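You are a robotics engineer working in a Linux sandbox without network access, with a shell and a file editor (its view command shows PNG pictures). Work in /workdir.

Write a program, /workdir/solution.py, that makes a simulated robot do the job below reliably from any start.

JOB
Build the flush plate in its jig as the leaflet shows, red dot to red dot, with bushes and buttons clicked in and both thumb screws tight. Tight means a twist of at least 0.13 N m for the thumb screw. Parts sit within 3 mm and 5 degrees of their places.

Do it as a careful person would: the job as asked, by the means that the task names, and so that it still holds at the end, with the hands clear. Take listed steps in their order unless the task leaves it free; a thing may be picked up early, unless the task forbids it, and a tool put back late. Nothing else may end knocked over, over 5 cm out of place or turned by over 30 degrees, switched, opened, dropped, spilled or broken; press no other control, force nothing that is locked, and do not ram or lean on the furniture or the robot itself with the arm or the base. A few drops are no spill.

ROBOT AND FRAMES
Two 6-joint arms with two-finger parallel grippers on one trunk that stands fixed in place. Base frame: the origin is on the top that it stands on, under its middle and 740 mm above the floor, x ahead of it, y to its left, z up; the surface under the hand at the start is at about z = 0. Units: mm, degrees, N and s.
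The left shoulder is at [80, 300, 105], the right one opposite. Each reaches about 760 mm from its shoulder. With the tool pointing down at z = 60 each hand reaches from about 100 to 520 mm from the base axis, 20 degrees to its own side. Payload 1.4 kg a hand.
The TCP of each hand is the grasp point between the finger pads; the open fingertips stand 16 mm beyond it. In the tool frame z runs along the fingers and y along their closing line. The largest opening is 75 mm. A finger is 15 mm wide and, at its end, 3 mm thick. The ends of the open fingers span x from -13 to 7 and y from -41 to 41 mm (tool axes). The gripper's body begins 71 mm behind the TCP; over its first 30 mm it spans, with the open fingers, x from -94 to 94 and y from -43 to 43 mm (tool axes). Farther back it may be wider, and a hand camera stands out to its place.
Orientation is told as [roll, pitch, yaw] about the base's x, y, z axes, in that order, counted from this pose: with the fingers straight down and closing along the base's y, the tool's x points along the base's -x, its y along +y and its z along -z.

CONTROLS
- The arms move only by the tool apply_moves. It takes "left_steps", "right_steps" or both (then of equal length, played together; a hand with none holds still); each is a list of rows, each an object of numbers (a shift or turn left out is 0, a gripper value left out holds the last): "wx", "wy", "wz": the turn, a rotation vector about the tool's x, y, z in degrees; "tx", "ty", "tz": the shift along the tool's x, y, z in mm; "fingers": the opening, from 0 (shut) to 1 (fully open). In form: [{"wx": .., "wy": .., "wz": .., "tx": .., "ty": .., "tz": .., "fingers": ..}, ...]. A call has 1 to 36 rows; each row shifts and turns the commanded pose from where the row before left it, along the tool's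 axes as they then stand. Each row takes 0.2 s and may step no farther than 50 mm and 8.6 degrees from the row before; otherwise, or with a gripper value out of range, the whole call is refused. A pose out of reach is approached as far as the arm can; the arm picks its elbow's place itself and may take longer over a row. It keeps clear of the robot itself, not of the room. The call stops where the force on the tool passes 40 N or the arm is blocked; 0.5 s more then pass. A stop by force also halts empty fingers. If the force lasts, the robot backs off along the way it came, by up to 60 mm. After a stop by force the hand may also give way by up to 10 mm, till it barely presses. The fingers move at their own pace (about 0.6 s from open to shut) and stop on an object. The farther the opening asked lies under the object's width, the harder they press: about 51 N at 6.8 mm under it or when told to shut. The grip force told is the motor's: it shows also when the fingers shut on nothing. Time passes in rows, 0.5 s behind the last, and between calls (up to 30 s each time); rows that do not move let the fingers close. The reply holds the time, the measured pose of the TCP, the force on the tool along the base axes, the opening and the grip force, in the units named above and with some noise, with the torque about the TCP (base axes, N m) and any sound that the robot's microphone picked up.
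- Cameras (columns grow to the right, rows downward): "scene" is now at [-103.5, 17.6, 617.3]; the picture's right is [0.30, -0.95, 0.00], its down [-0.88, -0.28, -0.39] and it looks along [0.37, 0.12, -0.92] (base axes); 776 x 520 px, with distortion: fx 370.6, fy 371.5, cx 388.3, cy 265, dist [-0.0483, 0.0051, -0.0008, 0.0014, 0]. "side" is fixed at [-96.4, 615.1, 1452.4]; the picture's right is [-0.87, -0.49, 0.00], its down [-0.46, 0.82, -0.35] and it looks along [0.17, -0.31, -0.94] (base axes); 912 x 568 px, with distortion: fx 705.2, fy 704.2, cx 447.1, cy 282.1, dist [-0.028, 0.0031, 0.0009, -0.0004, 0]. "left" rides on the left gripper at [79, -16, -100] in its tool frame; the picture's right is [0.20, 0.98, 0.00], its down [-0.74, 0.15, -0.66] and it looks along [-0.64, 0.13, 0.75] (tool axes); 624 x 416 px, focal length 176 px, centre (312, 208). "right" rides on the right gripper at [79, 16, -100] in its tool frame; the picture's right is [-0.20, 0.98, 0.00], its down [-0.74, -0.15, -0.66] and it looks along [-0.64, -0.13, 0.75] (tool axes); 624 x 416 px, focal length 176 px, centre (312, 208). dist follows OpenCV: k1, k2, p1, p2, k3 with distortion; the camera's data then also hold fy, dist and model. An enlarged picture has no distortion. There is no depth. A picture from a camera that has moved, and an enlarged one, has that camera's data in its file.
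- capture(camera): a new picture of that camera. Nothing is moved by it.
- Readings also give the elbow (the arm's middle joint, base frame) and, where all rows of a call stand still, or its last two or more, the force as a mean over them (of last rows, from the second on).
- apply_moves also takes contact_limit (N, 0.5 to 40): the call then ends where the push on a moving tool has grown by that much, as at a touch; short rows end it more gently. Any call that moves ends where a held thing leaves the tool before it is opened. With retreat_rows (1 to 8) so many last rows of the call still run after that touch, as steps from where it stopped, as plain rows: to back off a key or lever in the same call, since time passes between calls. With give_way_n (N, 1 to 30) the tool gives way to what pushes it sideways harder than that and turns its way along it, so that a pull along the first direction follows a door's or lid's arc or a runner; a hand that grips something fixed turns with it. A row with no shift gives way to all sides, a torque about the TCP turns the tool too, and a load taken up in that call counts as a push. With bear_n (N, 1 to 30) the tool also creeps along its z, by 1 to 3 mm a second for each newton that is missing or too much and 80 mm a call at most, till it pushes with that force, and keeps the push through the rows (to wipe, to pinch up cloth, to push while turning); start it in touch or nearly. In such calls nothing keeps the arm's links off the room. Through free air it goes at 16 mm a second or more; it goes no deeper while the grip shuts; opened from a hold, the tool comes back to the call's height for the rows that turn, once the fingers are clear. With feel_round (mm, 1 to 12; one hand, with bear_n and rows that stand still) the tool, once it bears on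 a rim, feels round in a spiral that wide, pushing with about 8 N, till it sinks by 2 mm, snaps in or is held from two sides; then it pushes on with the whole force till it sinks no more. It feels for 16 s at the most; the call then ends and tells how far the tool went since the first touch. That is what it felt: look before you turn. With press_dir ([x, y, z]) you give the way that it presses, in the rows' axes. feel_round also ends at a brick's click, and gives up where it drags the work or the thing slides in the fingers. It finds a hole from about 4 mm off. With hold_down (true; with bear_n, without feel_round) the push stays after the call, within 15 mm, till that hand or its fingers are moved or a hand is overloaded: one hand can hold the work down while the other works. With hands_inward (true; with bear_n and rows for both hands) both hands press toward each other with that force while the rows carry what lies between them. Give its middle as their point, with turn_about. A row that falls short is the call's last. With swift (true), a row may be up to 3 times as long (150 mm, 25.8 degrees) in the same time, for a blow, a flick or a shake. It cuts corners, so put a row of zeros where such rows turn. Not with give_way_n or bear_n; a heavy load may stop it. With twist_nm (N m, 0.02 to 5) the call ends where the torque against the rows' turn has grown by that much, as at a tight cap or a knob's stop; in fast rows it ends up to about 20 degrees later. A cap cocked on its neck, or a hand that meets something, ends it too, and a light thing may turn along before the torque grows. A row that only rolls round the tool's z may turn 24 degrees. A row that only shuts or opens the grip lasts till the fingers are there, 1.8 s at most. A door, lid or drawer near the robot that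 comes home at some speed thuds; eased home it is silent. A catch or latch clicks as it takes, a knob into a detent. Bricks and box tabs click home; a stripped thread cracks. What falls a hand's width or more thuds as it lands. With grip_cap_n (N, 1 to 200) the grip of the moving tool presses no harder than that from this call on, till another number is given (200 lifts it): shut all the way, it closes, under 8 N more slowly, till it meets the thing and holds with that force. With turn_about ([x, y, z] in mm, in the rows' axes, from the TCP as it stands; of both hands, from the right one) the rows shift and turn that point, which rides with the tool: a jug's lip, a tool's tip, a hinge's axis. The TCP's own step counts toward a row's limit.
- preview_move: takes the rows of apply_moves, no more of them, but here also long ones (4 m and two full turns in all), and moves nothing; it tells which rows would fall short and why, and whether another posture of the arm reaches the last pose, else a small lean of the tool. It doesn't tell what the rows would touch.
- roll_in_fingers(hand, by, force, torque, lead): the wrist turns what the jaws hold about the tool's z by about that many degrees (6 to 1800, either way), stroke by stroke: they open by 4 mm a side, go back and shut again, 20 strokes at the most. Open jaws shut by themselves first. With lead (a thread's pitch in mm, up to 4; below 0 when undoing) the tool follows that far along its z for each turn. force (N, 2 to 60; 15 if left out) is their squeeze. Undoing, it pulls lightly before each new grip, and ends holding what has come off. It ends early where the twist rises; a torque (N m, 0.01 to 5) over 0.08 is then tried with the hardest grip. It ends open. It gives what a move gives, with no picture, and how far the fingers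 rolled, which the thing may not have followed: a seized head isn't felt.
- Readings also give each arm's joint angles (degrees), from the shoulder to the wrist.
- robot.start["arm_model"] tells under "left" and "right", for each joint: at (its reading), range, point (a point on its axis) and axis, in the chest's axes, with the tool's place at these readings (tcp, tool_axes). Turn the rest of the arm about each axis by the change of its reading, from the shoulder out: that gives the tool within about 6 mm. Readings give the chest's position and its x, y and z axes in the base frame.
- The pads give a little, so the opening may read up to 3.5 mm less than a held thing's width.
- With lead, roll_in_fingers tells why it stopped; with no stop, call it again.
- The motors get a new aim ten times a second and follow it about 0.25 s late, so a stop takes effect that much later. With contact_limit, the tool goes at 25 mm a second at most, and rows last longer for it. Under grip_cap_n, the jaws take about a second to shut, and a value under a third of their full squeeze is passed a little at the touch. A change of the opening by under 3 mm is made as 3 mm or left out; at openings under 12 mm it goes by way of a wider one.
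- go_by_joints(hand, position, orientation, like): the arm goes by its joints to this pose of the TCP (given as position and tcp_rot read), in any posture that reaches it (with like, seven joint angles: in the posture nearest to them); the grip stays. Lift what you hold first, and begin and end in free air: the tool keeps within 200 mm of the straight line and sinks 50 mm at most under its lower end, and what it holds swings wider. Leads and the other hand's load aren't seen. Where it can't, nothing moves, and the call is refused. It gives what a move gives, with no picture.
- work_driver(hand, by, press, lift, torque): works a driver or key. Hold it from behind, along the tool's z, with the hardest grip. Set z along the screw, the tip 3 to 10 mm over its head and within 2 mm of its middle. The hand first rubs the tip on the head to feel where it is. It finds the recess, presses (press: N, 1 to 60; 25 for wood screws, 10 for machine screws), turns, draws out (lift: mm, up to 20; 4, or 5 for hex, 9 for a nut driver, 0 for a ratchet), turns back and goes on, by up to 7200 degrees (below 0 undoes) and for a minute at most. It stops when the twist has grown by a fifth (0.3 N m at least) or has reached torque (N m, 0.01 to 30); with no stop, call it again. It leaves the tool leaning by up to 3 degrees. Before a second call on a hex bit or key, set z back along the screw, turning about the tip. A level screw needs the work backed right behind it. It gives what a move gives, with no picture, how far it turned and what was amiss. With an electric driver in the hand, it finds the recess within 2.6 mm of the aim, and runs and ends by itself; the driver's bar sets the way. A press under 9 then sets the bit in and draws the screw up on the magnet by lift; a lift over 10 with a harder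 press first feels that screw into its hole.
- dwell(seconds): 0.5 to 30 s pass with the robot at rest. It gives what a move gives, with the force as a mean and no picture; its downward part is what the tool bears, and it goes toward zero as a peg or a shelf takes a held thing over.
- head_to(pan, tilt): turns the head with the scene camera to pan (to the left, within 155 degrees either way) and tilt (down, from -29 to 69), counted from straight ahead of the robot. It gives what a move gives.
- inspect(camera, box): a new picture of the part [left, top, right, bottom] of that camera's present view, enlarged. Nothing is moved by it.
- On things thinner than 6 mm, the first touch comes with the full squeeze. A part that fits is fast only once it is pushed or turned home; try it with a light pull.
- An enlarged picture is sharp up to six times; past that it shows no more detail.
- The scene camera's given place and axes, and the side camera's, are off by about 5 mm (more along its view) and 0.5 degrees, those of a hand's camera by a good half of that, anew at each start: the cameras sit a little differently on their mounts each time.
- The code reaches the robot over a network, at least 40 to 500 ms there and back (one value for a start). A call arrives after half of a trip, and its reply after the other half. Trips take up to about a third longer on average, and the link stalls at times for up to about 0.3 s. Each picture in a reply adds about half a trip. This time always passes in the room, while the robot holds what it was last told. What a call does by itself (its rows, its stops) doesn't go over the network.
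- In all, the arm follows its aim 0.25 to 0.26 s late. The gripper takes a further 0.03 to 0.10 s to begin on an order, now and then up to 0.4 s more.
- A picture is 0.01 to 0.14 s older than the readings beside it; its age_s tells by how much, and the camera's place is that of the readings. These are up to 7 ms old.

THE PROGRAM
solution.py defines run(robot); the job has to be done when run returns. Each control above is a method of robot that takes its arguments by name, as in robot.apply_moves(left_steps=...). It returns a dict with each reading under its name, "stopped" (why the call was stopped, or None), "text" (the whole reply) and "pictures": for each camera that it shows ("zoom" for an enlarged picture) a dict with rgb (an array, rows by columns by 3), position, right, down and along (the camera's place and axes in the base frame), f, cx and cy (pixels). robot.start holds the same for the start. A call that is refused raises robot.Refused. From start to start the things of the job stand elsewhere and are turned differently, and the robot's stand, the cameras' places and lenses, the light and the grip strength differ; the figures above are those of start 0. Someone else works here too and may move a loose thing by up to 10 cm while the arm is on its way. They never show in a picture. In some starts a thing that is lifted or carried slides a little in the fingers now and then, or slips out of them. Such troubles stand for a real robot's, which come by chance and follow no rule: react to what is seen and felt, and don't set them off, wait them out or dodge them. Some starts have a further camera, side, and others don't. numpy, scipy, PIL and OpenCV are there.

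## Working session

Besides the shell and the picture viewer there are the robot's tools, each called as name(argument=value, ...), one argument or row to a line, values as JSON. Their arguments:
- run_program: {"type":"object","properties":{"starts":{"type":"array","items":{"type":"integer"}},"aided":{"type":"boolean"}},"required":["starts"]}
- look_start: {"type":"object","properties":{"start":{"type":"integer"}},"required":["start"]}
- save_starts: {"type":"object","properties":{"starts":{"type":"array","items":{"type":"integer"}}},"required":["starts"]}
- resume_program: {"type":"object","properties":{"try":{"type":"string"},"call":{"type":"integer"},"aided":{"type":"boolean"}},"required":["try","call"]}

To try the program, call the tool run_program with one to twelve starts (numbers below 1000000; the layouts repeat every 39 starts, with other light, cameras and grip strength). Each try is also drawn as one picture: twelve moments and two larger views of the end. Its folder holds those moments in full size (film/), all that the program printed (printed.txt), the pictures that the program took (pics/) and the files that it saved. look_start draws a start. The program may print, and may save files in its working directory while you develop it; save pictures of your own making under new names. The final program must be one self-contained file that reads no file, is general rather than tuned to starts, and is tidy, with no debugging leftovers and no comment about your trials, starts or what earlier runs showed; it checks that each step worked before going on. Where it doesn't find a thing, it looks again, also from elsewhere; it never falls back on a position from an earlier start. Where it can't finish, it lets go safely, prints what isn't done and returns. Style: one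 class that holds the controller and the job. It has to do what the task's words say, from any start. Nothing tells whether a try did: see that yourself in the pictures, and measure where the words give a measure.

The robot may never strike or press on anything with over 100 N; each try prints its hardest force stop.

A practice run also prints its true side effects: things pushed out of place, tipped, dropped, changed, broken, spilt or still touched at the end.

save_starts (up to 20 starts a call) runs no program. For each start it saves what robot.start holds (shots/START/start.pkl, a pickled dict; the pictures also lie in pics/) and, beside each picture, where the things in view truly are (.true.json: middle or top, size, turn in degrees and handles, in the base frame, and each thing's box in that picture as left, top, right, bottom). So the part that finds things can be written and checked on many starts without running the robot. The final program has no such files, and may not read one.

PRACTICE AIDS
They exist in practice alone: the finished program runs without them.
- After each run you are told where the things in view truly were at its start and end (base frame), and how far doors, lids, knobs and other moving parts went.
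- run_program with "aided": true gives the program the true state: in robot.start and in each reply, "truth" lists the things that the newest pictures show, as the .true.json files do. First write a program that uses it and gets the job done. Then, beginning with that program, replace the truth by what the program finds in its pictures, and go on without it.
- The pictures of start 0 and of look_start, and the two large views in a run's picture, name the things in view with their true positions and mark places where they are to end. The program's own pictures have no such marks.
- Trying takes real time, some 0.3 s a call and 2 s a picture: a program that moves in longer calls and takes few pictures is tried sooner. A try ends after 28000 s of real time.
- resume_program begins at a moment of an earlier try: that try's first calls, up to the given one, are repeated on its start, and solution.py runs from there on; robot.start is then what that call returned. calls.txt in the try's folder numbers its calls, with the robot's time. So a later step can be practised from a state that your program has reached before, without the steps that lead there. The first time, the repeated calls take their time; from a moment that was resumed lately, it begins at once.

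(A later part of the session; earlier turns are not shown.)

```bash
cd /workdir; sed -n 1,230p src/g_job.py
```

```text
    # Handling

    def make_ready(self, hand):
        self.park(OTHER[hand])
        if hand not in self.calibrated:
            self.calibrate(hand)

    def hover(self, hand, T, least, opening=None):
        """Travels to a posture high enough over a tool pose; returns how high that is."""
        self.travel(hand, self.stair(hand, T, 0, self.safe_height(hand, T, least))[-1], opening)
        return self.height_over(hand, T)

    def lower(self, hand, T, high, low, opening=None, limit=12):
        """Goes straight down over a tool pose; returns whether something stopped it."""
        return self.follow(hand, self.stair(hand, T, high, low), opening, 0.3, contact_limit=limit)

    def sight(self, hand, thing, reach=4.0):
        """Looks closely at a thing; returns whether it is about where it was thought to be."""
        radius = thing.kind.model.radius
        return self.observe(self.look(hand, self.middle(thing), 1.2 * radius + 12), thing, reach)

    def confirm(self, hand, thing):
        """Makes sure of the poses of a thing and its neighbours; what has been moved is looked for around the hand."""
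        view, middle = self.take_bearings(hand), self.middle(thing)
        near = [other for other in self.known() if other is not thing and other is not self.jig
                and not (other.built or other.base)
                and norm(carry(other.T, other.kind.model.edges[:, :3]) - middle, axis=1).min() < 45]
        gone = [other for other in near + [thing]
                if (other is thing or self.match(view, other).seen > 0.6) and not self.sight(hand, other, 8)]
        for other in self.known():
            if any(one is other or one is other.base for one in gone):
                other.T = other.base = None
        if gone:
            self.search(view)
        return not any(other is thing for other in gone) and thing.T is not None

    def take(self, plan):
        """Picks a thing up; returns False if it turns out to lie otherwise than planned."""
        thing, hand, planned = plan.thing, plan.hand, plan.thing.T @ plan.grasp
        thing.tried[hand].append(planned)
        self.make_ready(hand)
        high = self.hover(hand, planned, HOVER, FULL_OPENING)
        if not self.confirm(hand, thing) or np.abs(to_twist(inv(planned) @ thing.T @ plan.grasp)).max() > 15:
            thing.tried[hand].pop()
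            return False
        self.map_heights()
        if self.rate(hand, (thing.T @ plan.grasp)[None], min(plan.width + 4, FULL_OPENING), plan.rise, 1.5) == np.inf:
            return False
        openings = np.minimum(plan.width + np.array([24, 18, 14, 11, 9, 7, 5]), FULL_OPENING)
        opening = next((opening for opening in openings
                        if self.headroom(carry(thing.T @ plan.grasp, finger_points(opening)), 3) > 0), openings[-1])
        low = min(high, 5 - self.headroom(carry(thing.T @ plan.grasp, finger_points(0)), 3))
        self.move(hand, self.stair(hand, thing.T @ plan.grasp, high, low), opening, 0.6)
        if not self.sight(hand, thing):
            thing.T = None
            self.withdraw(hand)
            return False
        T = thing.T @ plan.grasp
        self.settle(hand, shift(z=low) @ T, 2.5)
        self.lower(hand, T, low, 0)
        self.settle(hand, T, 2.2)
        self.grip(hand, 0, grip_cap_n=thing.kind.squeeze)
        if not -4.5 < self.opening(hand) - plan.width < 2:
            raise RuntimeError(f"the fingers have not got hold of the {thing.name}")
        thing.width, askew = self.opening(hand), to_twist(inv(self.tool(hand)) @ T) * (1, 0, 1, 0, 1, 0)
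        self.assume(thing, from_twist(askew) @ inv(plan.grasp), IN_HAND, hand)
        T = self.tool(hand)
        self.move(hand, self.stair(hand, T, 0, self.safe_height(hand, T, plan.rise + 10)), pace=0.4)
        self.loosen(thing, SLIDE)
        self.loosen(self.rack, NUDGE)
        if not self.sight(hand, thing):
            raise RuntimeError(f"the {thing.name} does not sit in the fingers as it should")
        thing.tried = {hand: [] for hand in HANDS}
        return True

    def shove(self, plan):
        """Pushes a thing along the table with the shut fingers, and looks where it has got to."""
        thing, hand, before = plan.thing, plan.hand, self.middle(plan.thing)
        self.make_ready(hand)
        high = self.hover(hand, plan.start, HOVER, FULL_OPENING)
        if not self.confirm(hand, thing) or norm(self.middle(thing) - before) > 6:
            return
        start, end = shift(*(self.middle(thing) - before) * (1, 1, 0)) @ np.array([plan.start, plan.end])
        self.grip(hand, 0, grip_cap_n=15)
        self.approach(hand, start, min(high, 30), 1.5)
        if not self.lower(hand, start, min(high, 30), 0):
            self.settle(hand, start, 2)
            shares = np.linspace(0, 1, 12)[1:, None]
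            path = [self.stair(hand, shift(*offset) @ start, 0, 0)[0] for offset in shares * (end - start)[:3, 3]]
            self.follow(hand, path, pace=0.2, contact_limit=25)
            back = (start - end)[:3, 3]
            self.move(hand, self.stair(hand, shift(*5 * back / norm(back)) @ self.tool(hand), 1, 1)[:1], pace=0.2)
        self.withdraw(hand, 70)
        self.grip(hand, FULL_OPENING)
        self.loosen(self.rack, 2 * np.array(NUDGE))
        thing.T, thing.tried = None, {hand: [] for hand in HANDS}
        self.search(self.take_bearings(hand))

    def choose_pose(self, hand, goal, entry, early):
        """The spin of the held thing that suits the goal best, how far above it to let go, and the cost."""
        thing = self.held(hand)
        earlies = np.repeat([0, early / 2, early, early + 2.5], len(thing.kind.spins))
        spins = np.tile(thing.kind.spins, (4, 1, 1))
        poses = shift(z=earlies) @ goal @ spins @ inv(thing.T)
        cost = self.rate(hand, poses, self.opening(hand) + 6, entry + 4 - early, 1) + earlies / (early + 1)
        cost += self.effort(hand, poses)
        return spins[cost.argmin()], earlies[cost.argmin()], cost.min()

    def put_down(self, hand, wished=None):
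        """Lays the held thing on the table, at the wished place if that can be done."""
        thing = self.held(hand)
        self.map_heights()
        for drop, place in [wished] * (wished is not None) + self.resting_places(thing, {hand}):
            spin, early, cost = self.choose_pose(hand, drop, 4, 3)
            if cost < np.inf:
                break
        else:
            raise RuntimeError(f"there is no place to lay the {thing.name} down")
        T = drop @ spin @ inv(thing.T)
        high = self.hover(hand, T, 25)
        self.take_bearings(hand)
        self.move(hand, self.stair(hand, T, high, 10), pace=0.5)
        self.follow(hand, self.stair(hand, T, 10, early - 0.5), pace=0.2)
        self.release(hand)
        self.assume(thing, place @ spin, resting(thing.kind, 3, 8))
        self.withdraw(hand)

    def aim(self, hand, base, place):
        """Looks at the held thing and its place together; returns the tool's pose that puts it there."""
        thing = self.held(hand)
        view = self.look(hand, (base.T @ place)[:3, 3] + (0, 0, thing.kind.entry), 1.2 * thing.kind.model.radius + 30)
        if not (self.observe(view, base, 3) and self.observe(view, thing, 3)):
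            raise RuntimeError(f"the {thing.name} or its place is not seen")
        return base.T @ place @ inv(thing.T)

    def insert(self, hand, base, place):
        """Puts the held thing into its place on the base, trying round about it if it catches."""
        thing = self.held(hand)
        entry = thing.kind.entry
        self.map_heights()
        spin, early, cost = self.choose_pose(hand, base.T @ place, entry, thing.kind.early)
        if cost == np.inf:
            raise RuntimeError(f"the {thing.name} cannot be put in as it is held")
        place = place @ spin
        high = self.hover(hand, base.T @ place @ inv(thing.T), entry + 22)
        self.loosen(thing, SLIDE)
        self.take_bearings(hand)
        T = self.aim(hand, base, place)
        clear = 3 - self.headroom(carry(T, self.hand_points(hand, self.opening(hand))), 3)
        self.approach(hand, T, np.clip(clear, entry + 6, high), 2.5)
        for offset in PECKS:
            T = self.aim(hand, base, place)
            sight = (T @ self.brackets[hand])[:2, Z]
            T = shift(*np.array([sight, sight[::-1] * (-1, 1)]).T @ offset / norm(sight)) @ T
            self.approach(hand, T, entry + 2, 1.5)
            if self.sink(hand, T, early):
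                return
            self.approach(hand, T, entry + 5, 4)
            self.loosen(thing, SLIDE)
        raise RuntimeError(f"the {thing.name} does not go into its place")

    def height_over(self, hand, T):
        return self.tool(hand)[Z, 3] - T[Z, 3]

    def approach(self, hand, T, height, within, opening=None):
        """Goes straight up or down to a height over a tool pose."""
        self.move(hand, self.stair(hand, T, self.height_over(hand, T), height), opening, 0.5)
        self.settle(hand, shift(z=height) @ T, within)

    def sink(self, hand, T, early):
        """Lowers the held thing, circling lightly where it catches; returns whether it got down."""
        caught, enough = 0, max(early + 2, 4.6)
        while (high := self.height_over(hand, T)) > (enough if caught else early + 1.2) and caught < 2:
            low = max(high - 7, early - 2)
            if caught:
                circle = about(Z, np.arange(0, 720, 45))[:, :2, 0] * np.r_[2, 4:7:12j, 4, 2, 0][:, None]
                self.follow(hand, [self.stair(hand, shift(*xy) @ T, low, low)[0] for xy in circle], pace=0.12)
            else:
                self.follow(hand, self.stair(hand, T, high, low), pace=0.2)
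            caught = caught + 1 if self.height_over(hand, T) > (high + low) / 2 else 0
        return self.height_over(hand, T) < enough

    def bear(self, hand, force):
        """Pushes straight down on what the tool touches; returns why it cannot, if so."""
        return self.follow(hand, [pressing(hand, self.joints(hand), force)], pace=20, whole=force > 0)

    def press(self, hand, most):
        """Pushes down ever harder until something clicks, and eases off."""
        for force in range(8, most + 1, 6):
            if self.clicked or self.bear(hand, force):
                break
        self.bear(hand, force / 3)
        self.bear(hand, 0)

    def click(self, step):
        """Presses a part home with the finger tips of the handier arm."""
        thing, (top, opening) = step.thing, CLICKS[step.name]
        tips = np.array([shift(z=top) @ about(Z, heading) @ DOWN @ about(Y, tilt)
                         @ shift(np.interp(tilt, (-5, 5), (-6.3, 5.1)), 0, -FINGER_TIP)
                         for heading, tilt in product(range(0, 360, 15), range(-40, 41, 5))])
        self.map_heights()
        costs = np.array([self.rate(hand, shift(z=2) @ thing.T @ tips, opening, 10, 1)
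                          + self.effort(hand, thing.T @ tips) + self.strain(hand, thing.T @ tips) for hand in HANDS])
        if costs.min() == np.inf:
            raise RuntimeError(f"no finger reaches the {thing.name}")
        hand, tip = HANDS[costs.min(1).argmin()], tips[costs.min(0).argmin()]
        self.make_ready(hand)
        self.hover(hand, thing.T @ tip, 40, FULL_OPENING)
        self.check(hand, step)
        self.clicked = False
        for most in (26, 32):
            if not self.clicked:
                self.approach(hand, thing.T @ tip, 6, 1.5, opening)
                self.follow(hand, self.stair(hand, thing.T @ tip, 6, -2), pace=0.2)
                self.press(hand, most)
        self.withdraw(hand)
        self.grip(hand, FULL_OPENING)
        self.check(hand, step)
        if not self.clicked:
            print(f"The {thing.name} sits in its place and has been pressed hard, but no click was heard.")
        step.fast = True

    def stroke_for(self, hand, tips):
        """The longest clockwise sweep of postures about a vertical axis, with the finger tips at its origin."""
        poses = tips @ about(Z, np.arange(360, 0, -5)) @ DOWN @ shift(z=-FINGER_TIP)
        joints = self.posture(hand, poses)
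        order = np.argsort(-np.nan_to_num(joints[:, 5]))
        free = (self.spare(hand, joints) > 3) & (self.clearance(hand, joints, self.rest[OTHER[hand]]) > 8)
        runs = np.split(order, np.flatnonzero(~free[order]))
        return max((joints[run[free[run]]] for run in runs), key=len)
```

```bash
cd /workdir; sed -n 231,450p src/g_job.py; cat dev/head.txt
```

```text
    def tighten(self, step):
        """Runs a screw down stroke by stroke, the last ones with the hardest grip, until the twist stops the hand."""
        screw, tips = step.thing, shift(*step.place[:2, 3], PLATE_TOP + 4)
        hand = max(HANDS, key=lambda hand: len(self.stroke_for(hand, self.plate.T @ tips))
                   - norm(self.middle(screw) - BASE[hand]) / 50)
        self.make_ready(hand)
        stops = 0
        for count in range(40):
            stroke = self.stroke_for(hand, self.plate.T @ tips)
            if len(stroke) < 6:
                raise RuntimeError("no hand can turn the screw")
            T = self.frames(hand, stroke[0])[6]
            if count == 0:
                self.hover(hand, T, 45, FULL_OPENING)
                self.take_bearings(hand)
                self.approach(hand, T, 18, 2, 32)
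            else:
                self.move(hand, stroke[np.abs(stroke[:, 5] - self.joints(hand)[5]).argmin()::-1])
            self.observe(self.look(hand, self.middle(screw), 60), self.plate)
            self.loosen(screw, (0, 0, 1, 0, 0, 0))
            if not self.sight(hand, screw):
                self.withdraw(hand)
                self.check(hand, step)
            left = (inv(self.plate.T) @ screw.T)[Z, 3] - PLATE_TOP
            if stops == 2 and left < 2:
                step.fast = True
                return self.withdraw(hand)
            self.approach(hand, T, 0, 1.2)
            self.grip(hand, 0, grip_cap_n=15 if left > 3 and count < 8 else 200)
            if abs(self.opening(hand) - 21) > 2:
                raise RuntimeError("the fingers have not got hold of the screw")
            stopped = self.follow(hand, stroke, twist_nm=TWIST)
            stops = min(stops + 1, 2) if stopped else 0
            self.grip(hand, 32)
        raise RuntimeError("the screw does not get tight")

    def release(self, hand, gap=4):
        thing = self.held(hand)
        T = self.where(thing)
        self.bear(hand, 0)
        self.grip(hand, self.opening(hand) + 2 + 2 * gap)
        self.assume(thing, T, (1, 1, 1, 2, 2, 2))

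    # The job

    def lost(self):
        return [thing for thing in self.things if thing.T is None]

    def survey(self):
        """Finds the table and the things on it, with the arms first as they stand and then out of the way."""
        self.scan(LOOKALIKES[:2])
        self.rest = {hand: self.folded(hand, PARKING[0]) for hand in HANDS}
        for turn in range(9):
            if self.lost() or turn == 0:
                self.look_further(turn)
        self.find("jig")
        self.surveyed = True

    def look_further(self, turn):
        """Searches with the head while the arms point one way or another, and with the hands' cameras."""
        if turn % 9 < len(PARKING):
            for hand in HANDS:
                self.travel(hand, self.folded(hand, PARKING[turn % 9]))
            self.scan()
        else:
            self.explore(turn % 2)

    def fetch(self, name, goal):
        """Gets a thing of that name into a hand with a grasp that suits the goal, by way of the table if need be."""
        for _ in range(12):
            for leeway in (0, 1):
                plan = min((self.plan(thing, goal, leeway) for thing in self.find(name)), key=lambda plan: plan.cost)
                if plan.cost < np.inf:
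                    break
            stuck = plan.cost == np.inf or sum(map(len, plan.thing.tried.values())) > 2
            if stuck and (push := self.plan_shove(plan.thing)).cost < np.inf:
                self.shove(push)
            elif plan.cost == np.inf:
                plan.thing.T = None
                raise RuntimeError(f"no grasp takes the {name} to its place")
            elif self.take(plan):
                if plan.stop is None:
                    return plan.hand
                self.put_down(plan.hand, plan.stop)
        raise RuntimeError(f"the {name} cannot be got hold of")

    def find(self, name):
        """The loose things of that name; they are searched for if none is known."""
        for turn in range(20):
            found = [thing for thing in self.known() if thing.name == name and not thing.built]
            if found:
                return found
            self.look_further(turn)
        raise RuntimeError(f"no {name} is found")

    def sits(self, hand, step):
        """Whether a close look shows a step's part in its place; None if it does not show the part at all."""
        thing = step.thing
        reach = 7 if step.name == "screw" else 0
        for doubt in (1.5, 5):
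            self.assume(thing, step.place, (doubt, doubt, doubt + reach / 2, *[2 * doubt] * 3), base=step.base)
            if self.sight(hand, thing, 4 + reach / 2):
                off = inv(step.base.T @ step.place) @ thing.T
                beside = off[:3, 3] - (0, 0, np.clip(off[Z, 3], -reach, 0))
                ray = (inv(thing.T) @ self.tool(hand) @ self.brackets[hand])[:3, 3]
                unseen = ray * np.clip(beside @ ray / (ray @ ray), -DEPTH_DOUBT, DEPTH_DOUBT)
                return norm(beside - unseen) < 2.7 and off[Z, Z] > np.cos(np.radians(7))
        return None

    def check(self, hand, step):
        """Takes a part as built if it sits in its place, as seen from where the hand is or from elsewhere."""
        thing, seen = step.thing, None
        for roll in (None, 60, -60):
            if roll is not None:
                self.travel(hand, self.viewpoint(hand, (step.base.T @ step.place)[:3, 3], roll), FULL_OPENING)
            self.take_bearings(hand)
            thing.built = True
            sits = self.sits(hand, step)
            if sits:
                return
            seen = seen if sits is None else thing.T
        step.thing, step.fast, thing.built, thing.T = None, False, False, None
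        if seen is not None:
            self.assume(thing, seen, (2, 2, 2, 4, 4, 4))
        raise RuntimeError(f"the {thing.name} does not sit in its place")

    def fit(self, step):
        """Fetches a part and puts it in its place."""
        hand = self.fetch(step.name, step.base.T @ step.place)
        thing, self.clicked = self.held(hand), False
        self.insert(hand, step.base, step.place)
        if step.name == "bush":
            self.press(hand, 26)
        self.release(hand)
        step.thing, step.fast = thing, self.clicked if step.name in CLICKS else step.name != "screw"
        self.reviewed = False
        if step.base is not self.jig:
            self.loosen(step.base, PLAY)
        self.withdraw(hand)
        self.check(hand, step)

    def review(self):
        """Looks again at the loose inner parts before they are covered."""
        hand = nearer_hand(self.middle(self.frame))
        self.make_ready(hand)
        self.travel(hand, self.viewpoint(hand, self.middle(self.frame)), FULL_OPENING)
        for step in self.stages[3] + self.stages[4]:
            self.check(hand, step)
        self.reviewed = True

    def recover(self):
        """Frees the hands after a setback, and looks round them for what has been lost."""
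        for hand in HANDS:
            thing = self.held(hand)
            if thing:
                self.grip(hand, 0)
                if self.opening(hand) < max(thing.width - 5, 1.5):
                    thing.T = thing.hand = thing = None
            if not thing and self.reply[hand + "_grip_force"] > 3:
                self.grip(hand, self.opening(hand) + 12)
            if thing or np.abs(self.joints(hand) - self.rest[hand]).max() > 8:
                self.bear(hand, 0)
                self.withdraw(hand, 20)
                if thing:
                    self.sight(hand, thing)
                    self.put_down(hand)
                self.grip(hand, FULL_OPENING)
                self.search(self.take_bearings(hand))

    def undone(self):
        """What is still to be done, in the leaflet's order: a description, a method and its arguments."""
        jobs = [] if self.surveyed else [("find the things", self.survey)]
        for stage in self.stages:
            empty = [step for step in stage if step.thing is None]
            if stage[0].name in ("plate", "large button") and len(empty) == len(stage) and not self.reviewed:
                jobs.append(("look over the inner parts", self.review))
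            jobs += [(f"put in a {step.name}", self.fit, step) for step in empty]
            jobs += [(f"click in a {step.name}", self.click, step) for step in stage
                     if step.name in CLICKS and not step.fast]
            jobs += [("tighten a screw", self.tighten, step) for step in stage
                     if step.name == "screw" and not step.fast]
        return jobs

    def work(self):
        """Works through the leaflet, and gives up where the same job keeps failing."""
        setbacks, shaken = [], False
        while (jobs := self.undone()) and setbacks.count(jobs[0][0]) < 10:
            task, method, *arguments = jobs[0]
            try:
                if shaken:
                    self.recover()
                shaken = False
                method(*arguments)
            except (RuntimeError, self.robot.Refused) as trouble:
                self.note(task, trouble)
                setbacks.append(task)
                shaken = True
        self.finish()

    @staticmethod
    def note(task, trouble):
        print(f"Setback while trying to {task}: {trouble}")

    def finish(self):
        """Lets go, brings the hands clear and tells how far the job has got."""
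        for action, *arguments in [(self.recover,)] * any(map(self.held, HANDS)) + [(self.park, h) for h in HANDS]:
            try:
                action(*arguments)
            except (RuntimeError, self.robot.Refused) as trouble:
                self.note("clear the hands", trouble)
        jobs = [job[0] for job in self.undone()]
        print("Not done: " + ", ".join(jobs) if jobs else "The flush plate is built.")


def run(robot):
    Builder(robot).work()
import os; os.environ['OPENBLAS_NUM_THREADS']='1'; os.environ['OMP_NUM_THREADS']='1'
import sys; sys.path.insert(0,'/workdir/dev')
from hooks import *
```

```bash
cd /workdir; cat dev/hooks.py; cat dev/off.py dev/off2.py dev/replay.py dev/ed.py dev/build.py dev/lay.py dev/truth.py dev/mont.py
```

```text
import sys, os, pickle, time, traceback, functools, json
sys.path.insert(0,'/workdir/dev')
import build, types
M=types.ModuleType('main'); sys.modules['main']=M
SRC=build.source().replace('                if merit - kind.merit > best:','                NOTE(merit,name,score,T[2,2])\n                if merit - kind.merit > best:'); M.NOTE=lambda *a:N['merits'].append(a); open('main_src.py','w').write(SRC); exec(compile(SRC,os.path.abspath('main_src.py'),'exec'),M.__dict__)
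from main import *
STEPS=[s for g in LEAFLET for s in g]
cv2.setNumThreads(1)
np.set_printoptions(precision=1,suppress=True,linewidth=200)
LOG=open('log.txt','w'); REC=open('rec.pkl','wb'); N=dict(calls=0,pic=0); CUR=[None]
def log(*a):
    b=CUR[0]; print(f"[{N['calls']:4d} {b.reply['clock'] if b else 0:6.1f}]",*a,file=LOG,flush=True)
class Spy:
    def __init__(s,robot): s._r=robot; s.start=robot.start; s.Refused=robot.Refused
    def __getattr__(s,k):
        f=getattr(s._r,k)
        def g(**kw):
            if N['calls']>N.get('limit',1400): raise KeyError('too many calls')
            N['calls']+=1; r=f(**kw)
            if 'truth' in r: N['truth']=r['truth']
            pickle.dump((k,kw,{a:({c:{x:y for x,y in p.items() if x!='rgb'} for c,p in v.items()} if a=='pictures' else v) for a,v in r.items() if a not in('text','arm_model')}),REC); REC.flush()
            if k=='preview_move':
                if 'every row' not in r['text']: log('  PREVIEW',r['text'][:120])
            elif k not in('capture','inspect','head_to'):
                h=kw.get('hand') or('left' if 'left_steps' in kw else 'right')
                extra={a:b for a,b in r.items() if a not in s.start and a not in('truth',) and 'joints allow' not in a and 'mean force' not in a}
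                opts={a:b for a,b in kw.items() if not a.endswith('_steps') and a not in('hand','press_dir')}
                rows=kw.get(h+'_steps',[])
                log(' ',k[:5],h[0],len(rows),opts or '',f"f={rows[0]['fingers']*75:.0f}" if rows and 'fingers' in rows[0] else '','->',np.array(r[h+'_position']),'F',np.array(r[h+'_force']),'w',r[h+'_grip_width'],r[h+'_grip_force'],r['stopped'] or '',extra or '')
            return r
        return g
_view_of=M.view_of
def view_of2(pic,cam,cast):
    v=_view_of(pic,cam,cast); N['pic']+=1; v.n=N['calls']; v.im=pic['rgb'][:,:,::-1].copy(); return v
M.view_of=view_of2
def overlay(view,model,T,colour,blk=()):
    for u in project(view,carry(T,visible_edges(view,model,T,blk)[:,:3])): cv2.circle(view.im,tuple(np.round(u*16).astype(int)),14,colour,-1,cv2.LINE_AA,4)
    os.makedirs('o',exist_ok=True); cv2.imwrite(f'o/{view.n:04d}.jpg',view.im,[1,92])
def short(T): 
    return f"{T[:3,3]} tilt {np.degrees(np.arccos(np.clip(T[2,2],-1,1))):.1f} yaw {np.degrees(np.arctan2(T[1,0],T[0,0])) if abs(T[2,2])>.7 else np.degrees(np.arctan2(T[1,2],T[0,2])):.1f}"
def wrap(name):
    def deco(post):
        f=getattr(Builder,name)
        @functools.wraps(f)
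        def g(self,*a,**k): return post(f,self,*a,**k)
        setattr(Builder,name,g)
    return deco
@wrap('__init__')
def _(f,self,robot): CUR[0]=None; f(self,robot); CUR[0]=self
@wrap('match')
def _(f,self,view,thing,*a,**k):
    if not hasattr(thing,'hand'): thing.hand=None
    r=f(self,view,thing,*a,**k); N['fit']=r; N.setdefault('fits',[]).append(r); r.eye=view.eye.copy(); return r
@wrap('observe')
def _(f,self,view,thing,*a,**k):
    N['fits']=[]; r=f(self,view,thing,*a,**k); fit=N['fits'][0]
    if len(N['fits'])>1 and (N['fit'].support>fit.support+.08 or fit.x@fit.x>40): log('SLID',thing.name,f'{fit.support:.2f} chi {fit.x@fit.x:.0f} -> {N["fit"].support:.2f}'); fit=N['fit']
    view.eye=fit.eye
    overlay(view,thing.kind.model,fit.T,(255,255,0) if r else (0,0,255),self.blockers(view,thing,fit.T)); view.eye=self.eye(view)
    log('see',view.camera[0],thing.name,'held' if thing.hand else '','OK' if r else 'NO',f'sup {fit.support:.2f} seen {fit.seen:.2f} chi {fit.x@fit.x:.1f} d',fit.x@fit.basis,short(self.where(thing)))
    return r
@wrap('recognise')
def _(f,self,view,hint,names):
    N['merits']=[]; r=f(self,view,hint,names); log('recognise',view.n,hint[:2],names[0],'->',r[0],short(r[1]) if r[0] else '',' '.join(f'{n}:{m:.2f}({a:.2f},{z:.0f})' for m,n,a,z in sorted(N['merits'])[::-1][:3])); os.makedirs('o',exist_ok=True); cv2.imwrite(f'o/{view.n:04d}.jpg',view.im,[1,92]); return r
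@wrap('take')
def _(f,self,p):
    thing=p.thing; T=thing.T@p.grasp
    log('PLAN',thing.name,short(thing.T),p.hand,f'cost {p.cost:.1f} rise {p.rise:.0f} w {p.width} q',self.posture(p.hand,T).round(),'tilt',round(np.degrees(np.arccos(-T[2,2]))),'via '+short(p.stop[1]) if p.stop is not None else ''); return f(self,p)
@wrap('shove')
def _(f,self,p):
    thing=p.thing; log('SHOVE',thing.name,short(thing.T),p.hand,f'cost {p.cost:.1f} q',self.posture(p.hand,p.start).round(),'tilt',round(np.degrees(np.arccos(-p.start[2,2]))),p.start[:3,3],'->',p.end[:3,3]); f(self,p); log('SHOVED',short(thing.T) if thing.T is not None else None)
def dump(b,name):
    d={k:v for k,v in b.__dict__.items() if k not in('robot','heights','reply','things','jig','rack','frame','plate','lenses','stages')}
    d['stages']=[[(st.thing.block if st.thing else None,st.fast) for st in g] for g in b.stages]
    d['things']=[{k:(v.block if k=='base' and v else v) for k,v in t.__dict__.items() if k!='kind'} for t in b.things]
    d['lenses']={c:SimpleNamespace(**{k:x for k,x in v.__dict__.items() if k not in('tone','classes','im')}) for c,v in b.lenses.items()}
    d['reply']={k:v for k,v in b.reply.items() if k not in('pictures','arm_model')}
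    import gzip; pickle.dump(d,gzip.open(name,'wb',1))
def restore(b,name):
    import gzip; d=pickle.load(gzip.open(name))
    for t,e in zip(b.things,d.pop('things')):
        t.__dict__.update(e)
        if t.base is not None: t.base=b.things[t.base if isinstance(t.base,int) else t.base.block]
    for g,e in zip(b.stages,d.pop('stages',[])):
        for st,(k,f) in zip(g,e): st.thing,st.fast=None if k is None else b.things[k],f
    if 'root' not in d:
        P=d.pop('P'); blocks=d.pop('blocks'); b.root=dict(ROOT)
        for k,u in blocks.items():
            for l,v in blocks.items(): b.P[b.blocks[k],b.blocks[l]]=P[u,v]
        for h in HANDS: r=b.blocks['root',h]; b.P[r]=0; b.P[:,r]=0; b.P[r,r]=np.eye(6)*1e-6
    b.__dict__.update(d)
def maps(b,name):
    b.map_heights(); h=b.heights[1][::5,::5]
    im=np.dstack([b.not_green*90+(b.room<1)*80,b.green*110+b.table*40,np.clip(h*5.,0,255)+(h>0)*60]).clip(0,255).astype(np.uint8)
    cv2.imwrite(name,im.transpose(1,0,2)[::-1,::-1])
def blank(start=0):
    st=pickle.load(open(f'/workdir/shots/{start}/start.pkl','rb'))
    return Builder(SimpleNamespace(start=st))
def load_pic(f):
    d=json.load(open(f[:-4]+'.json')); d['rgb']=cv2.imread(f)[:,:,::-1].copy(); return d
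def resumed(robot,pkl):
    """Builder restored from a dump; the resumed robot.start supplies the readings."""
    st=pickle.load(open('/workdir/shots/0/start.pkl','rb'))
    spy=Spy(robot); real=spy.start; spy.start=st; b=Builder(spy); spy.start=real
    restore(b,'/workdir/runs/'+pkl)
    if 'left_position' in real: b.reply=real
    N['calls']=b.__dict__.get('ncalls',0)
    return b
_dump=dump
def dump(b,name): b.ncalls=N['calls']; _dump(b,name); log('DUMP',name)
def rel(b,thing,base,place):
    T=inv(base.T@place)@b.where(thing); return f"{T[:3,3]} tilt {np.degrees(np.arccos(min(1,T[2,2]))):.1f} yaw {np.degrees(np.arctan2(T[1,0],T[0,0])):.1f}"
def guard(f):
    def run(robot):
        try: f(robot)
        except Exception as e: print(repr(e)[:100]); log('CRASH',traceback.format_exc()[-700:]); dump(CUR[0],'crash.pkl')
        print('cpu',round(time.process_time()),'calls',N['calls'])
    return run
@wrap('sink')
def _(f,self,hand,T,early):
    a=self.tool(hand)[:3,3]-T[:3,3]; r=f(self,hand,T,early); log('SINK',self.held(hand).name,r,'from',a,'to',self.tool(hand)[:3,3]-T[:3,3],'early',early); return r
@wrap('aim')
def _(f,self,hand,base,place):
    r=f(self,hand,base,place); t=self.held(hand)
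    if 'truth' in N and base is not self.jig:
        L=N['truth'] if isinstance(N['truth'],list) else N['truth']['things']
        for u in L: N[u['name']]=np.array(u['centre'])
        u=min(L,key=lambda u:norm(u['centre']-self.middle(t))+100*(t.name.split()[-1] not in u['name']))
        e=self.middle(t)-self.middle(base)-(u['centre']-N['back frame' if base is self.frame else 'face plate'])
        ray=self.middle(t)-(self.tool(hand)@self.brackets[hand])[:3,3]; ray/=norm(ray)
        log('TRUTH',t.name,hand[0],'est-true',e,f'deep {e@ray:.1f} side {norm(e-ray*(e@ray)):.1f}','tilt',u['tilt'],short(self.where(t)).split('tilt')[1][:5])
    return r
def note(task,trouble):
    log('SETBACK',task,':',trouble); N['setbacks']=N.get('setbacks',0)+1
    if N['setbacks']>N.get('most',6): raise KeyError('too many setbacks')
Builder.note=staticmethod(note)
def job(name):
    @wrap(name)
    def _(f,self,*a):
        log('STEP',name,a[0].name if a else ''); f(self,*a)
        log('DONE',name,*((a[0].name,a[0].fast,rel(self,a[0].thing,a[0].base,a[0].place)) if a else ('lost',[t.name for t in self.lost()])))
        dump(self,f"c{N['calls']}.pkl")
for name in('survey','fit','click','tighten','review'): job(name)
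@wrap('sits')
def _(f,self,hand,step):
    r=f(self,hand,step)
    if not r: log('SITS',step.name,r,rel(self,step.thing,step.base,step.place))
    return r
def full(robot):
    b=Builder(Spy(robot)); b.work()
@wrap('follow')
def _(f,self,hand,waypoints,*a,**k):
    q0=self.joints(hand); l0=self.lead[hand].copy(); r=f(self,hand,waypoints,*a,**k)
    pickle.dump(('follow',dict(hand=hand,q0=q0,l0=l0,goal=waypoints[-1],q1=self.joints(hand),l1=self.lead[hand].copy(),n=N['calls'],prev=waypoints[-2] if len(waypoints)>1 else q0),{}),REC); return r
NAMES={'back frame':'frame','face plate':'plate','blue push rod':'blue rod','green push rod':'green rod','guide bush':'bush','thumb screw':'screw'}
def survey_only(robot):
    b=Builder(Spy(robot)); b.survey(); dump(b,'survey.pkl'); print('lost',[t.name for t in b.lost()])
import sys; sys.path.insert(0,'/workdir/dev')
from hooks import *
from lay import things
NAMES={'back frame':'frame','face plate':'plate','blue push rod':'blue rod','green push rod':'green rod','guide bush':'bush','thumb screw':'screw'}
def true_pose(u):
    name=NAMES.get(u['name'],u['name']); k=KINDS[name]; yaw,tilt=u['yaw'],u['tilt']
    if 45<tilt<135: R=about(Z,yaw+(180 if name=='screw' else -90))@about(Y,tilt)
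    else: R=about(Z,yaw)@about(Y,tilt if tilt>20 else 0)
    T=shift(*u['centre'])@R@shift(*-k.model.middle)
    low=carry(T,k.model.corners)[:,2].min()
    if abs(low)<2.5: T=shift(z=-low)@T
    return name,T
def scenario(s):
    b=blank(s); L=things(s)
    for u in L:
        if NAMES.get(u['name'],u['name']) not in KINDS: continue
        name,T=true_pose(u)
        if b.missing(name): b.assume(b.missing(name)[0],T,(1,)*6)
    sp=[u for u in L if u['name']=='spring']; mid=np.mean([u['centre'] for u in sp],0)
    rack=shift(*mid[:2])@about(Z,sp[0]['yaw'])@shift(40,-24)
    view=b.lenses['scene']; view.eye=b.eye(view); b.chart(view)
    wood=coloured(view,'wood'); sc=lambda T:sample(wood,project(view,carry(T,level_grid(np.arange(-150,150,10),np.arange(-70,70,10),18).reshape(-1,3)))[None]).mean()
    jigs=[shift(x,y)@about(Z,-90) for x in(245,295) for y in range(-320,331,50)] if s%39!=22 else [shift(406,201)@about(Z,-135)]
    jigs=[T for T in jigs if norm(T[:2,3]-rack[:2,3])>270]
    b.assume(b.rack,rack,(1,)*6); b.assume(b.jig,max(jigs,key=sc),(1,)*6)
    b.green[:]=False; b.not_green[:]=False; b.chart(view)
    for h in HANDS: b.rest[h]=b.folded(h,65)
    return b
def why(b,s,t):
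    b.map_heights(); k=t.kind; txt=''
    for h in HANDS:
        P=(t.T@k.spins[:,None]@k.grasps).reshape(-1,4,4); W=np.tile(k.widths,len(k.spins)); ok=(P[:,2,2]<-.5)&(np.abs(P[:,2,1])<.3); P,W=P[ok],W[ok]
        q=b.posture(h,P); sp=b.spare(h,q); ok=sp>2
        txt+=f' {h[0]} r={norm(b.middle(t)[:2]-BASE[h][:2]):.0f} spare {sp.max():.0f}'
        if ok.any():
            P,q,W=P[ok],q[ok],W[ok]; cl=b.clearance(h,q,b.rest[OTHER[h]]); ti=np.array([b.headroom(carry(p,finger_points(w+8)),1) for p,w in zip(P,W)]); ov=b.headroom(carry(P,b.bodies[h]),10)
            txt+=f' n{len(P)} clear {cl.max():.0f} tight {ti.max():.1f} over {ov.max():.0f} all {((cl>5)&(ti>.8)&(ov>5)).sum()}'
    print('WHY',s,t.name,b.middle(t).round(),short(t.T)[short(t.T).index('tilt'):],'room',read_map(b.room,b.middle(t),CELL).round(),txt)
if __name__=='__main__':
    for s in map(int,sys.argv[1:]):
        b=scenario(s); out=[]
        for n,(name,base,place) in enumerate(STEPS):
            base=b.first(base); goal=base.T@place
            c=[t for t in b.known() if t.name==name and not t.built]
            if not c:
                out.append(name[:3]+'?'); continue
            w=name[:3]+':'
            for _ in range(4):
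                for lee in(0,1):
                    p=min((b.plan(t,goal,lee) for t in c),key=lambda p:p.cost)
                    if p.cost<np.inf: break
                t=p.thing
                if p.cost==np.inf: w+='FAIL'; why(b,s,t); break
                w+=f"{p.hand[0]}{p.cost:.0f}"+'*'*lee
                if p.stop is None: break
                t.T=p.stop[1]
            out.append(w); t.T=goal; t.built=True
        print(s,b.jig.T[:2,3].round(),' '.join(out),flush=True)
import sys; sys.path.insert(0,'/workdir/dev')
from off import *
import glob
def load(run):
    s=int(run.split('start')[1]); b=blank(s%39)
    f=glob.glob(f'/workdir/runs/{run}/survey.pkl') or sorted(glob.glob(f'/workdir/runs/{run}/c[0-9]*.pkl'),key=lambda f:int(f.split('/c')[-1][:-4]))
    restore(b,f[0])
    if b.walls is None:
        view=b.lenses['scene']; g,n=b.green.copy(),b.not_green.copy()
        view.eye=b.eye(view); view.classes=np.zeros(view.size[::-1],int); cov=b.covered; b.covered=lambda v,a:np.ones(view.size[::-1],bool); b.chart(view); del b.covered
        b.rest={h:b.folded(h,PARKING[0]) for h in HANDS}
    for u in things(s):
        if NAMES.get(u['name'],u['name']) not in KINDS: continue
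        name,T=true_pose(u); mid=carry(T,[KINDS[name].model.middle])[0]
        if b.missing(name) and not any(t.name==name and norm(b.middle(t)-mid)<25 for t in b.known()): b.assume(b.missing(name)[0],T,(1,)*6)
    return s,b
def simulate(s,b):
    out=[]
    for n,(name,base,place) in enumerate(STEPS):
        base=b.first(base); goal=base.T@place
        c=[t for t in b.known() if t.name==name and not t.built]
        if not c: out.append(name[:3]+'?'); continue
        w=name[:3]+':'
        for _ in range(5):
            for lee in(0,1):
                p=min((b.plan(t,goal,lee) for t in c),key=lambda p:p.cost)
                if p.cost<np.inf: break
            t=p.thing
            if p.cost==np.inf:
                why(b,s,t); t0=time.time(); q=b.plan_shove(t)
                if q.cost==np.inf: w+='FAIL'; break
                d=(q.end-q.start)[:3,3]; print('  SHOVE',t.name,q.hand,f'{q.cost:.1f}',q.start[:3,3],d,'tilt',round(np.degrees(np.arccos(-q.start[2,2]))),b.posture(q.hand,q.start).round(),f'{time.time()-t0:.0f}s')
                t.T=shift(*d*(1-12/norm(d)))@t.T; w+='S'; continue
            w+=f"{p.hand[0]}{p.cost:.0f}"+'*'*lee
            if p.stop is None: break
            t.T=p.stop[1]
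        out.append(w); t.T=goal; t.built=True
    print(s%39,b.jig.T[:2,3].round(),' '.join(out),flush=True)
if __name__=='__main__':
    for run in sys.argv[1:]: simulate(*load(run))
import sys; sys.path.insert(0,'/workdir/dev')
from hooks import *
import glob
def records(run):
    F=open(f'/workdir/runs/{run}/rec.pkl','rb'); out=[]
    while True:
        try: e=pickle.load(F)
        except Exception: return out
        if e[0]!='follow': out.append(e)
def pictures(run,first=0):
    """call number -> (reply, picture, camera)"""
    R=records(run); files=[f for f in sorted(glob.glob(f'/workdir/runs/{run}/pics/*.png'),key=lambda f:int(f.split('/')[-1].split('_')[0])) if '/000_' not in f]
    out={}; reply=None; k=0
    for n,(name,kw,r) in enumerate(R,first+1):
        if 'left_position' in r and name not in('capture','inspect'): reply=r
        if name in('capture','inspect'):
            p=list(r['pictures'].values())[0]
            for j in range(k,min(k+3,len(files))):
                js=json.load(open(files[j][:-4]+'.json'))
                if abs(js['f']-p['f'])<.2 and abs(js['cx']-p['cx'])<.2 and norm(np.array(js['position'])-p['position'])<.3:
                    out[n]=(reply,files[j],kw['camera'],p); k=j+1; break
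    return out
def dumps(run): return {int(f.split('/c')[-1][:-4]):f for f in sorted(glob.glob(f'/workdir/runs/{run}/c[0-9]*.pkl'),key=lambda f:int(f.split('/c')[-1][:-4]))}
def view_at(b,P,n):
    reply,f,cam,p=P[n]; b.reply=reply; p=dict(p); p['rgb']=cv2.imread(f)[:,:,::-1].copy()
    v=M.view_of(p,cam,b.casts[cam]); v.n=n
    for h in HANDS: b.forget_slack(h)
    v.eye=b.eye(v); return v
import glob
def sub(old,new,count=1):
    hits=[f for f in sorted(glob.glob('/workdir/src/*.py')) if old in open(f).read()]
    assert len(hits)==1,(hits,old[:80])
    s=open(hits[0]).read(); assert s.count(old)==count,(s.count(old),old[:80])
    open(hits[0],'w').write(s.replace(old,new))
import glob
def source(): return ''.join(open(f).read() for f in sorted(glob.glob('/workdir/src/[a-z]_*.py')))
if __name__=='__main__': open('/workdir/dev/main.py','w').write(source())
import json,glob,numpy as np
def things(s):
    out=[]
    for f in sorted(glob.glob(f'/workdir/shots/{s%39}/pics/*.true.json')):
        for t in json.load(open(f))['things']:
            if not any(t['name']==u['name'] and t['centre']==u['centre'] for u in out): out.append(t)
    return out
if __name__=='__main__':
    from collections import Counter
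    print(Counter(t['name'] for s in range(39) for t in things(s)))
    for s in range(39):
        L=things(s)
        print(s,len(L),' '.join(f"{t['name'][:5]}({t['centre'][0]:.0f},{t['centre'][1]:.0f},{t['yaw']:.0f})" for t in L if t['name'][:4] in('back','face','asse','jig','part','leaf','inst') or 'jig' in t['name']))
import sys,re,collections,numpy as np
D=collections.defaultdict(list)
for d in sys.argv[1:]:
    last=None
    for l in open(d+'/log.txt'):
        m=re.search(r'TRUTH (.*) ([lr]) est-true \[(.*)\] deep (\S+) side (\S+) tilt (\S+) +(\S+)',l)
        if m: last=(m[1],float(m[4]),float(m[5]),float(m[6]),[float(x) for x in m[3].split()])
        if 'SINK' in l and last:
            D[last[0]].append((last[1],last[2],last[3],np.hypot(*last[4][:2]),last[4][2],'True' in l)); last=None
for k,v in D.items():
    a=np.array(v,float); print(f'{k:13s} n {len(a):3d} ok {a[:,5].mean():.2f} deep {np.median(a[:,0]):.1f}±{a[:,0].std():.1f} side {a[:,1].mean():.1f} max {a[:,1].max():.1f} xy {a[:,3].mean():.1f} max {a[:,3].max():.1f} z {np.median(a[:,4]):.1f} tilt {a[:,2].mean():.1f} max {a[:,2].max():.0f}')
import sys,cv2,numpy as np
out,cols,scale=sys.argv[1],int(sys.argv[2]),float(sys.argv[3])
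ims=[]
for f in sys.argv[4:]:
    im=cv2.imread(f)
    if im is None: print('missing',f); continue
    if not ims: H,W=int(im.shape[0]*scale),int(im.shape[1]*scale)
    k=min(W/im.shape[1],H/im.shape[0]); r=cv2.resize(im,None,fx=k,fy=k,interpolation=cv2.INTER_AREA if k<1 else cv2.INTER_CUBIC)[:H,:W]
    im=np.zeros((H,W,3),np.uint8); im[:r.shape[0],:r.shape[1]]=r
    cv2.putText(im,f.split('/')[-1][:-4],(3,13),0,.45,(0,255,255),1); ims.append(im)
while len(ims)%cols: ims.append(ims[0]*0)
cv2.imwrite('/workdir/v/'+out+'.png',np.vstack([np.hstack(ims[i:i+cols]) for i in range(0,len(ims),cols)]))
```

```bash
cd /workdir; grep -E "STEP|PLAN|SHOVE|SETBACK|CRASH|SITS|green rod" runs/040_start150/log.txt | cut -c1-190 | tail -42; echo; grep -E "STEP|PLAN|SHOVE|SETBACK|CRASH|SITS|DONE" runs/040_start119/log.txt | cut -c1-170 | tail -22
```

```text
[  70  126.0] PLAN bush [107.8  47.8   8.2] tilt 0.6 yaw -1.0 left cost 0.7 rise 6 w 18 q [-65.   3. 126.  52.  -7.  79.] tilt 7 
[ 110  170.4] STEP fit bush
[ 110  170.4] PLAN bush [394.6 -82.9   8.1] tilt 0.8 yaw 6.4 left cost 1.3 rise 6 w 18 q [-48.  44.  67.  47.  -8. -19.] tilt 23 
[ 192  296.9] SETBACK put in a bush : the bush does not go into its place
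[ 205  312.2] STEP fit bush
[ 205  312.2] PLAN bush [130.  20.   8.] tilt 0.0 yaw -90.0 left cost 0.9 rise 6 w 18 q [-72.  17. 109.  55.  -0.  27.] tilt 0 
[ 286  435.4] SETBACK put in a bush : the bush does not go into its place
[ 299  450.9] STEP fit bush
[ 299  450.9] PLAN bush [130.  20.   8.] tilt 0.0 yaw -15.0 left cost 0.6 rise 6 w 18 q [-74.  10. 116.  47.   4.  29.] tilt 8 
[ 331  487.2] STEP fit blue rod
[ 331  487.2] PLAN blue rod [164.3 172.9   6.9] tilt 80.1 yaw -8.6 left cost 8.8 rise 6 w 14 q [-43. -12. 140.  50.   2.  34.] tilt 2 via [242.7 504.2   7. ] tilt 80.0 yaw 150.0
[ 334  492.7] see l green rod  NO sup 0.18 seen 0.88 chi 1.6 d [-0.2 -0.2  0.9  0.   0.3 -0. ] [208.5 212.6  24.9] tilt 81.7 yaw 42.5
[ 336  492.7] recognise 336 [224. 218.] green rod -> green rod [208.6 213.1  24.8] tilt 76.7 yaw 34.2 green rod:0.62(0.68,0) green rod:0.55(0.59,0)
[ 336  492.7] see l green rod  OK sup 0.54 seen 0.88 chi 7.5 d [ 1.2 -0.2  0.5 -0.3 -1.7  2.4] [209.8 212.8  24.6] tilt 75.0 yaw 34.6
[ 349  517.5] PLAN blue rod [242.7 504.2   7. ] tilt 80.0 yaw 150.0 left cost 5.8 rise 6 w 14 q [ 78.  18. 125.  50. -33.  68.] tilt 35 
[ 373  547.0] STEP fit green rod
[ 373  547.0] PLAN green rod [209.6 212.8  24.6] tilt 75.0 yaw 34.6 left cost 9.0 rise 6 w 14 q [-23. -18. 140.  54.   6.  57.] tilt 8 via [272.7 534.2   7. ] tilt 80.0 yaw 150.0
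[ 376  552.1] see l green rod  NO sup 0.22 seen 1.01 chi 2.9 d [ 0.3 -1.2 -1.  -0.1 -0.  -0.1] [209.6 212.8  24.6] tilt 75.0 yaw 34.6
[ 377  552.1] recognise 377 [216. 220.] green rod -> green rod [211.6 215.   18. ] tilt 2.4 yaw 8.6 green rod:0.65(0.80,1) green rod:0.63(0.77,0) green rod:0.62(0.74,0)
[ 377  552.1] see l green rod  OK sup 0.54 seen 0.91 chi 6.3 d [ 0.1 -0.1  1.3 -1.5  1.9 -0.8] [211.4 215.6  18.2] tilt 4.8 yaw 7.7
[ 377  552.1] PLAN green rod [211.4 215.6  18.2] tilt 4.8 yaw 7.7 left cost 1.6 rise 26 w 14 q [-18. -16. 139.  55.   2.  56.] tilt 3 
[ 380  555.2] see l green rod  OK sup 0.51 seen 1.00 chi 5.7 d [ 0.3 -0.5 -0.2 -0.2  0.7  0.9] [211.7 215.2  18.2] tilt 5.5 yaw 8.4
[ 382  557.9] see l green rod  OK sup 0.51 seen 1.00 chi 12.8 d [-1.2  1.  -0.6  0.7  0.8 -0.3] [211.9 215.   18.2] tilt 5.6 yaw 8.1
[ 386  563.8] see l green rod held NO sup 0.18 seen 0.73 chi 2.7 d [-0.  -0.5 -0.7 -1.4  0.4 -0. ] [211.2 216.4  58.9] tilt 5.7 yaw 7.9
[ 386  563.8] SETBACK put in a green rod : the green rod does not sit in the fingers as it should
[ 390  566.9] see l green rod held NO sup 0.19 seen 0.78 chi 8.2 d [1.5 0.9 1.2 0.4 1.5 0.2] [211.4 216.5  80.1] tilt 5.7 yaw 7.9
[ 390  566.9] SETBACK put in a green rod : there is no place to lay the green rod down
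[ 394  570.2] SLID green rod 0.17 chi 5 -> 0.27
[ 394  570.2] see l green rod held NO sup 0.27 seen 0.77 chi 5.4 d [ -0.1  -0.6   0.8   9.1 -14.8   0.4] [211.1 216.6 101.3] tilt 5.7 yaw 7.9
[ 394  570.2] SETBACK put in a green rod : there is no place to lay the green rod down
[ 398  573.5] see l green rod held NO sup 0.22 seen 0.78 chi 4.1 d [  0.9  -0.   -1.7   7.  -12.1   0. ] [210.7 216.5 121.6] tilt 5.7 yaw 7.8
[ 398  573.5] SETBACK put in a green rod : there is no place to lay the green rod down
[ 402  577.4] see l green rod held NO sup 0.22 seen 0.76 chi 4.5 d [ 1.7  0.4  1.7 -2.9 -0.6 -0. ] [212.7 215.8 143.6] tilt 6.0 yaw 7.6
[ 402  577.4] SETBACK put in a green rod : there is no place to lay the green rod down
[ 406  581.3] see l green rod held NO sup 0.20 seen 0.72 chi 9.9 d [ 1.8  0.6  1.  -5.8  0.4 -0. ] [214.5 213.9 166.6] tilt 11.1 yaw 7.2
[ 406  581.3] SETBACK put in a green rod : there is no place to lay the green rod down
[ 410  585.1] SLID green rod 0.18 chi 4 -> 0.52
[ 410  585.1] see l green rod held OK sup 0.52 seen 0.87 chi 30.1 d [-11.   -6.    6.4   2.8  11.7  -0.5] [202.4 206.8 195. ] tilt 11.3 yaw 4.5
[ 410  585.1] SETBACK put in a green rod : there is no place to lay the green rod down
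[ 414  589.0] see l green rod held OK sup 0.47 seen 0.98 chi 8.2 d [ 0.4 -0.1  0.  -0.2  0.1 -0.7] [202.4 207.1 216.7] tilt 15.0 yaw 3.8
[ 414  589.0] SETBACK put in a green rod : there is no place to lay the green rod down
[ 414  589.0] CRASH o place to lay the green rod down

[ 171  184.7] PLAN bush [ 250. -100.    8.] tilt 0.0 yaw 135.0 right cost 0.4 rise 6 w 18 q [ 52.  12. 114.  54.  -0.  38.] tilt 0 
[ 203  215.8] DONE fit bush True [-0.4 -0.   1. ] tilt 0.6 yaw 0.9
[ 203  215.8] STEP fit bush
[ 434  485.1] SETBACK put in a bush : no bush is found
[ 440  494.1] STEP fit bush
[ 663  737.9] SETBACK put in a bush : no bush is found
[ 669  747.6] STEP fit bush
[ 897 1003.8] SETBACK put in a bush : no bush is found
[ 904 1013.0] STEP fit bush
[1133 1266.0] SETBACK put in a bush : no bush is found
[1139 1275.4] STEP fit bush
[1358 1510.6] SETBACK put in a bush : no bush is found
[1364 1519.7] STEP fit bush
[1592 1754.3] SETBACK put in a bush : no bush is found
[1599 1763.3] STEP fit bush
[1814 1995.7] SETBACK put in a bush : no bush is found
[1821 2004.7] STEP fit bush
[2049 2242.3] SETBACK put in a bush : no bush is found
[2055 2251.6] STEP fit bush
[2199 2410.1] SHOVE bush [ 154.6 -332.9    8.3] tilt 0.6 yaw -3.3 right cost 3.9 q [ 24.   6. 139.  72.  -3.  77.] tilt 37 [ 159.8 -310.1   17.4] -> [ 173.7 -414.2   17.5
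[2199 2410.1] SETBACK put in a bush : the arm cannot get there
[2199 2410.1] CRASH meError: the arm cannot get there
```

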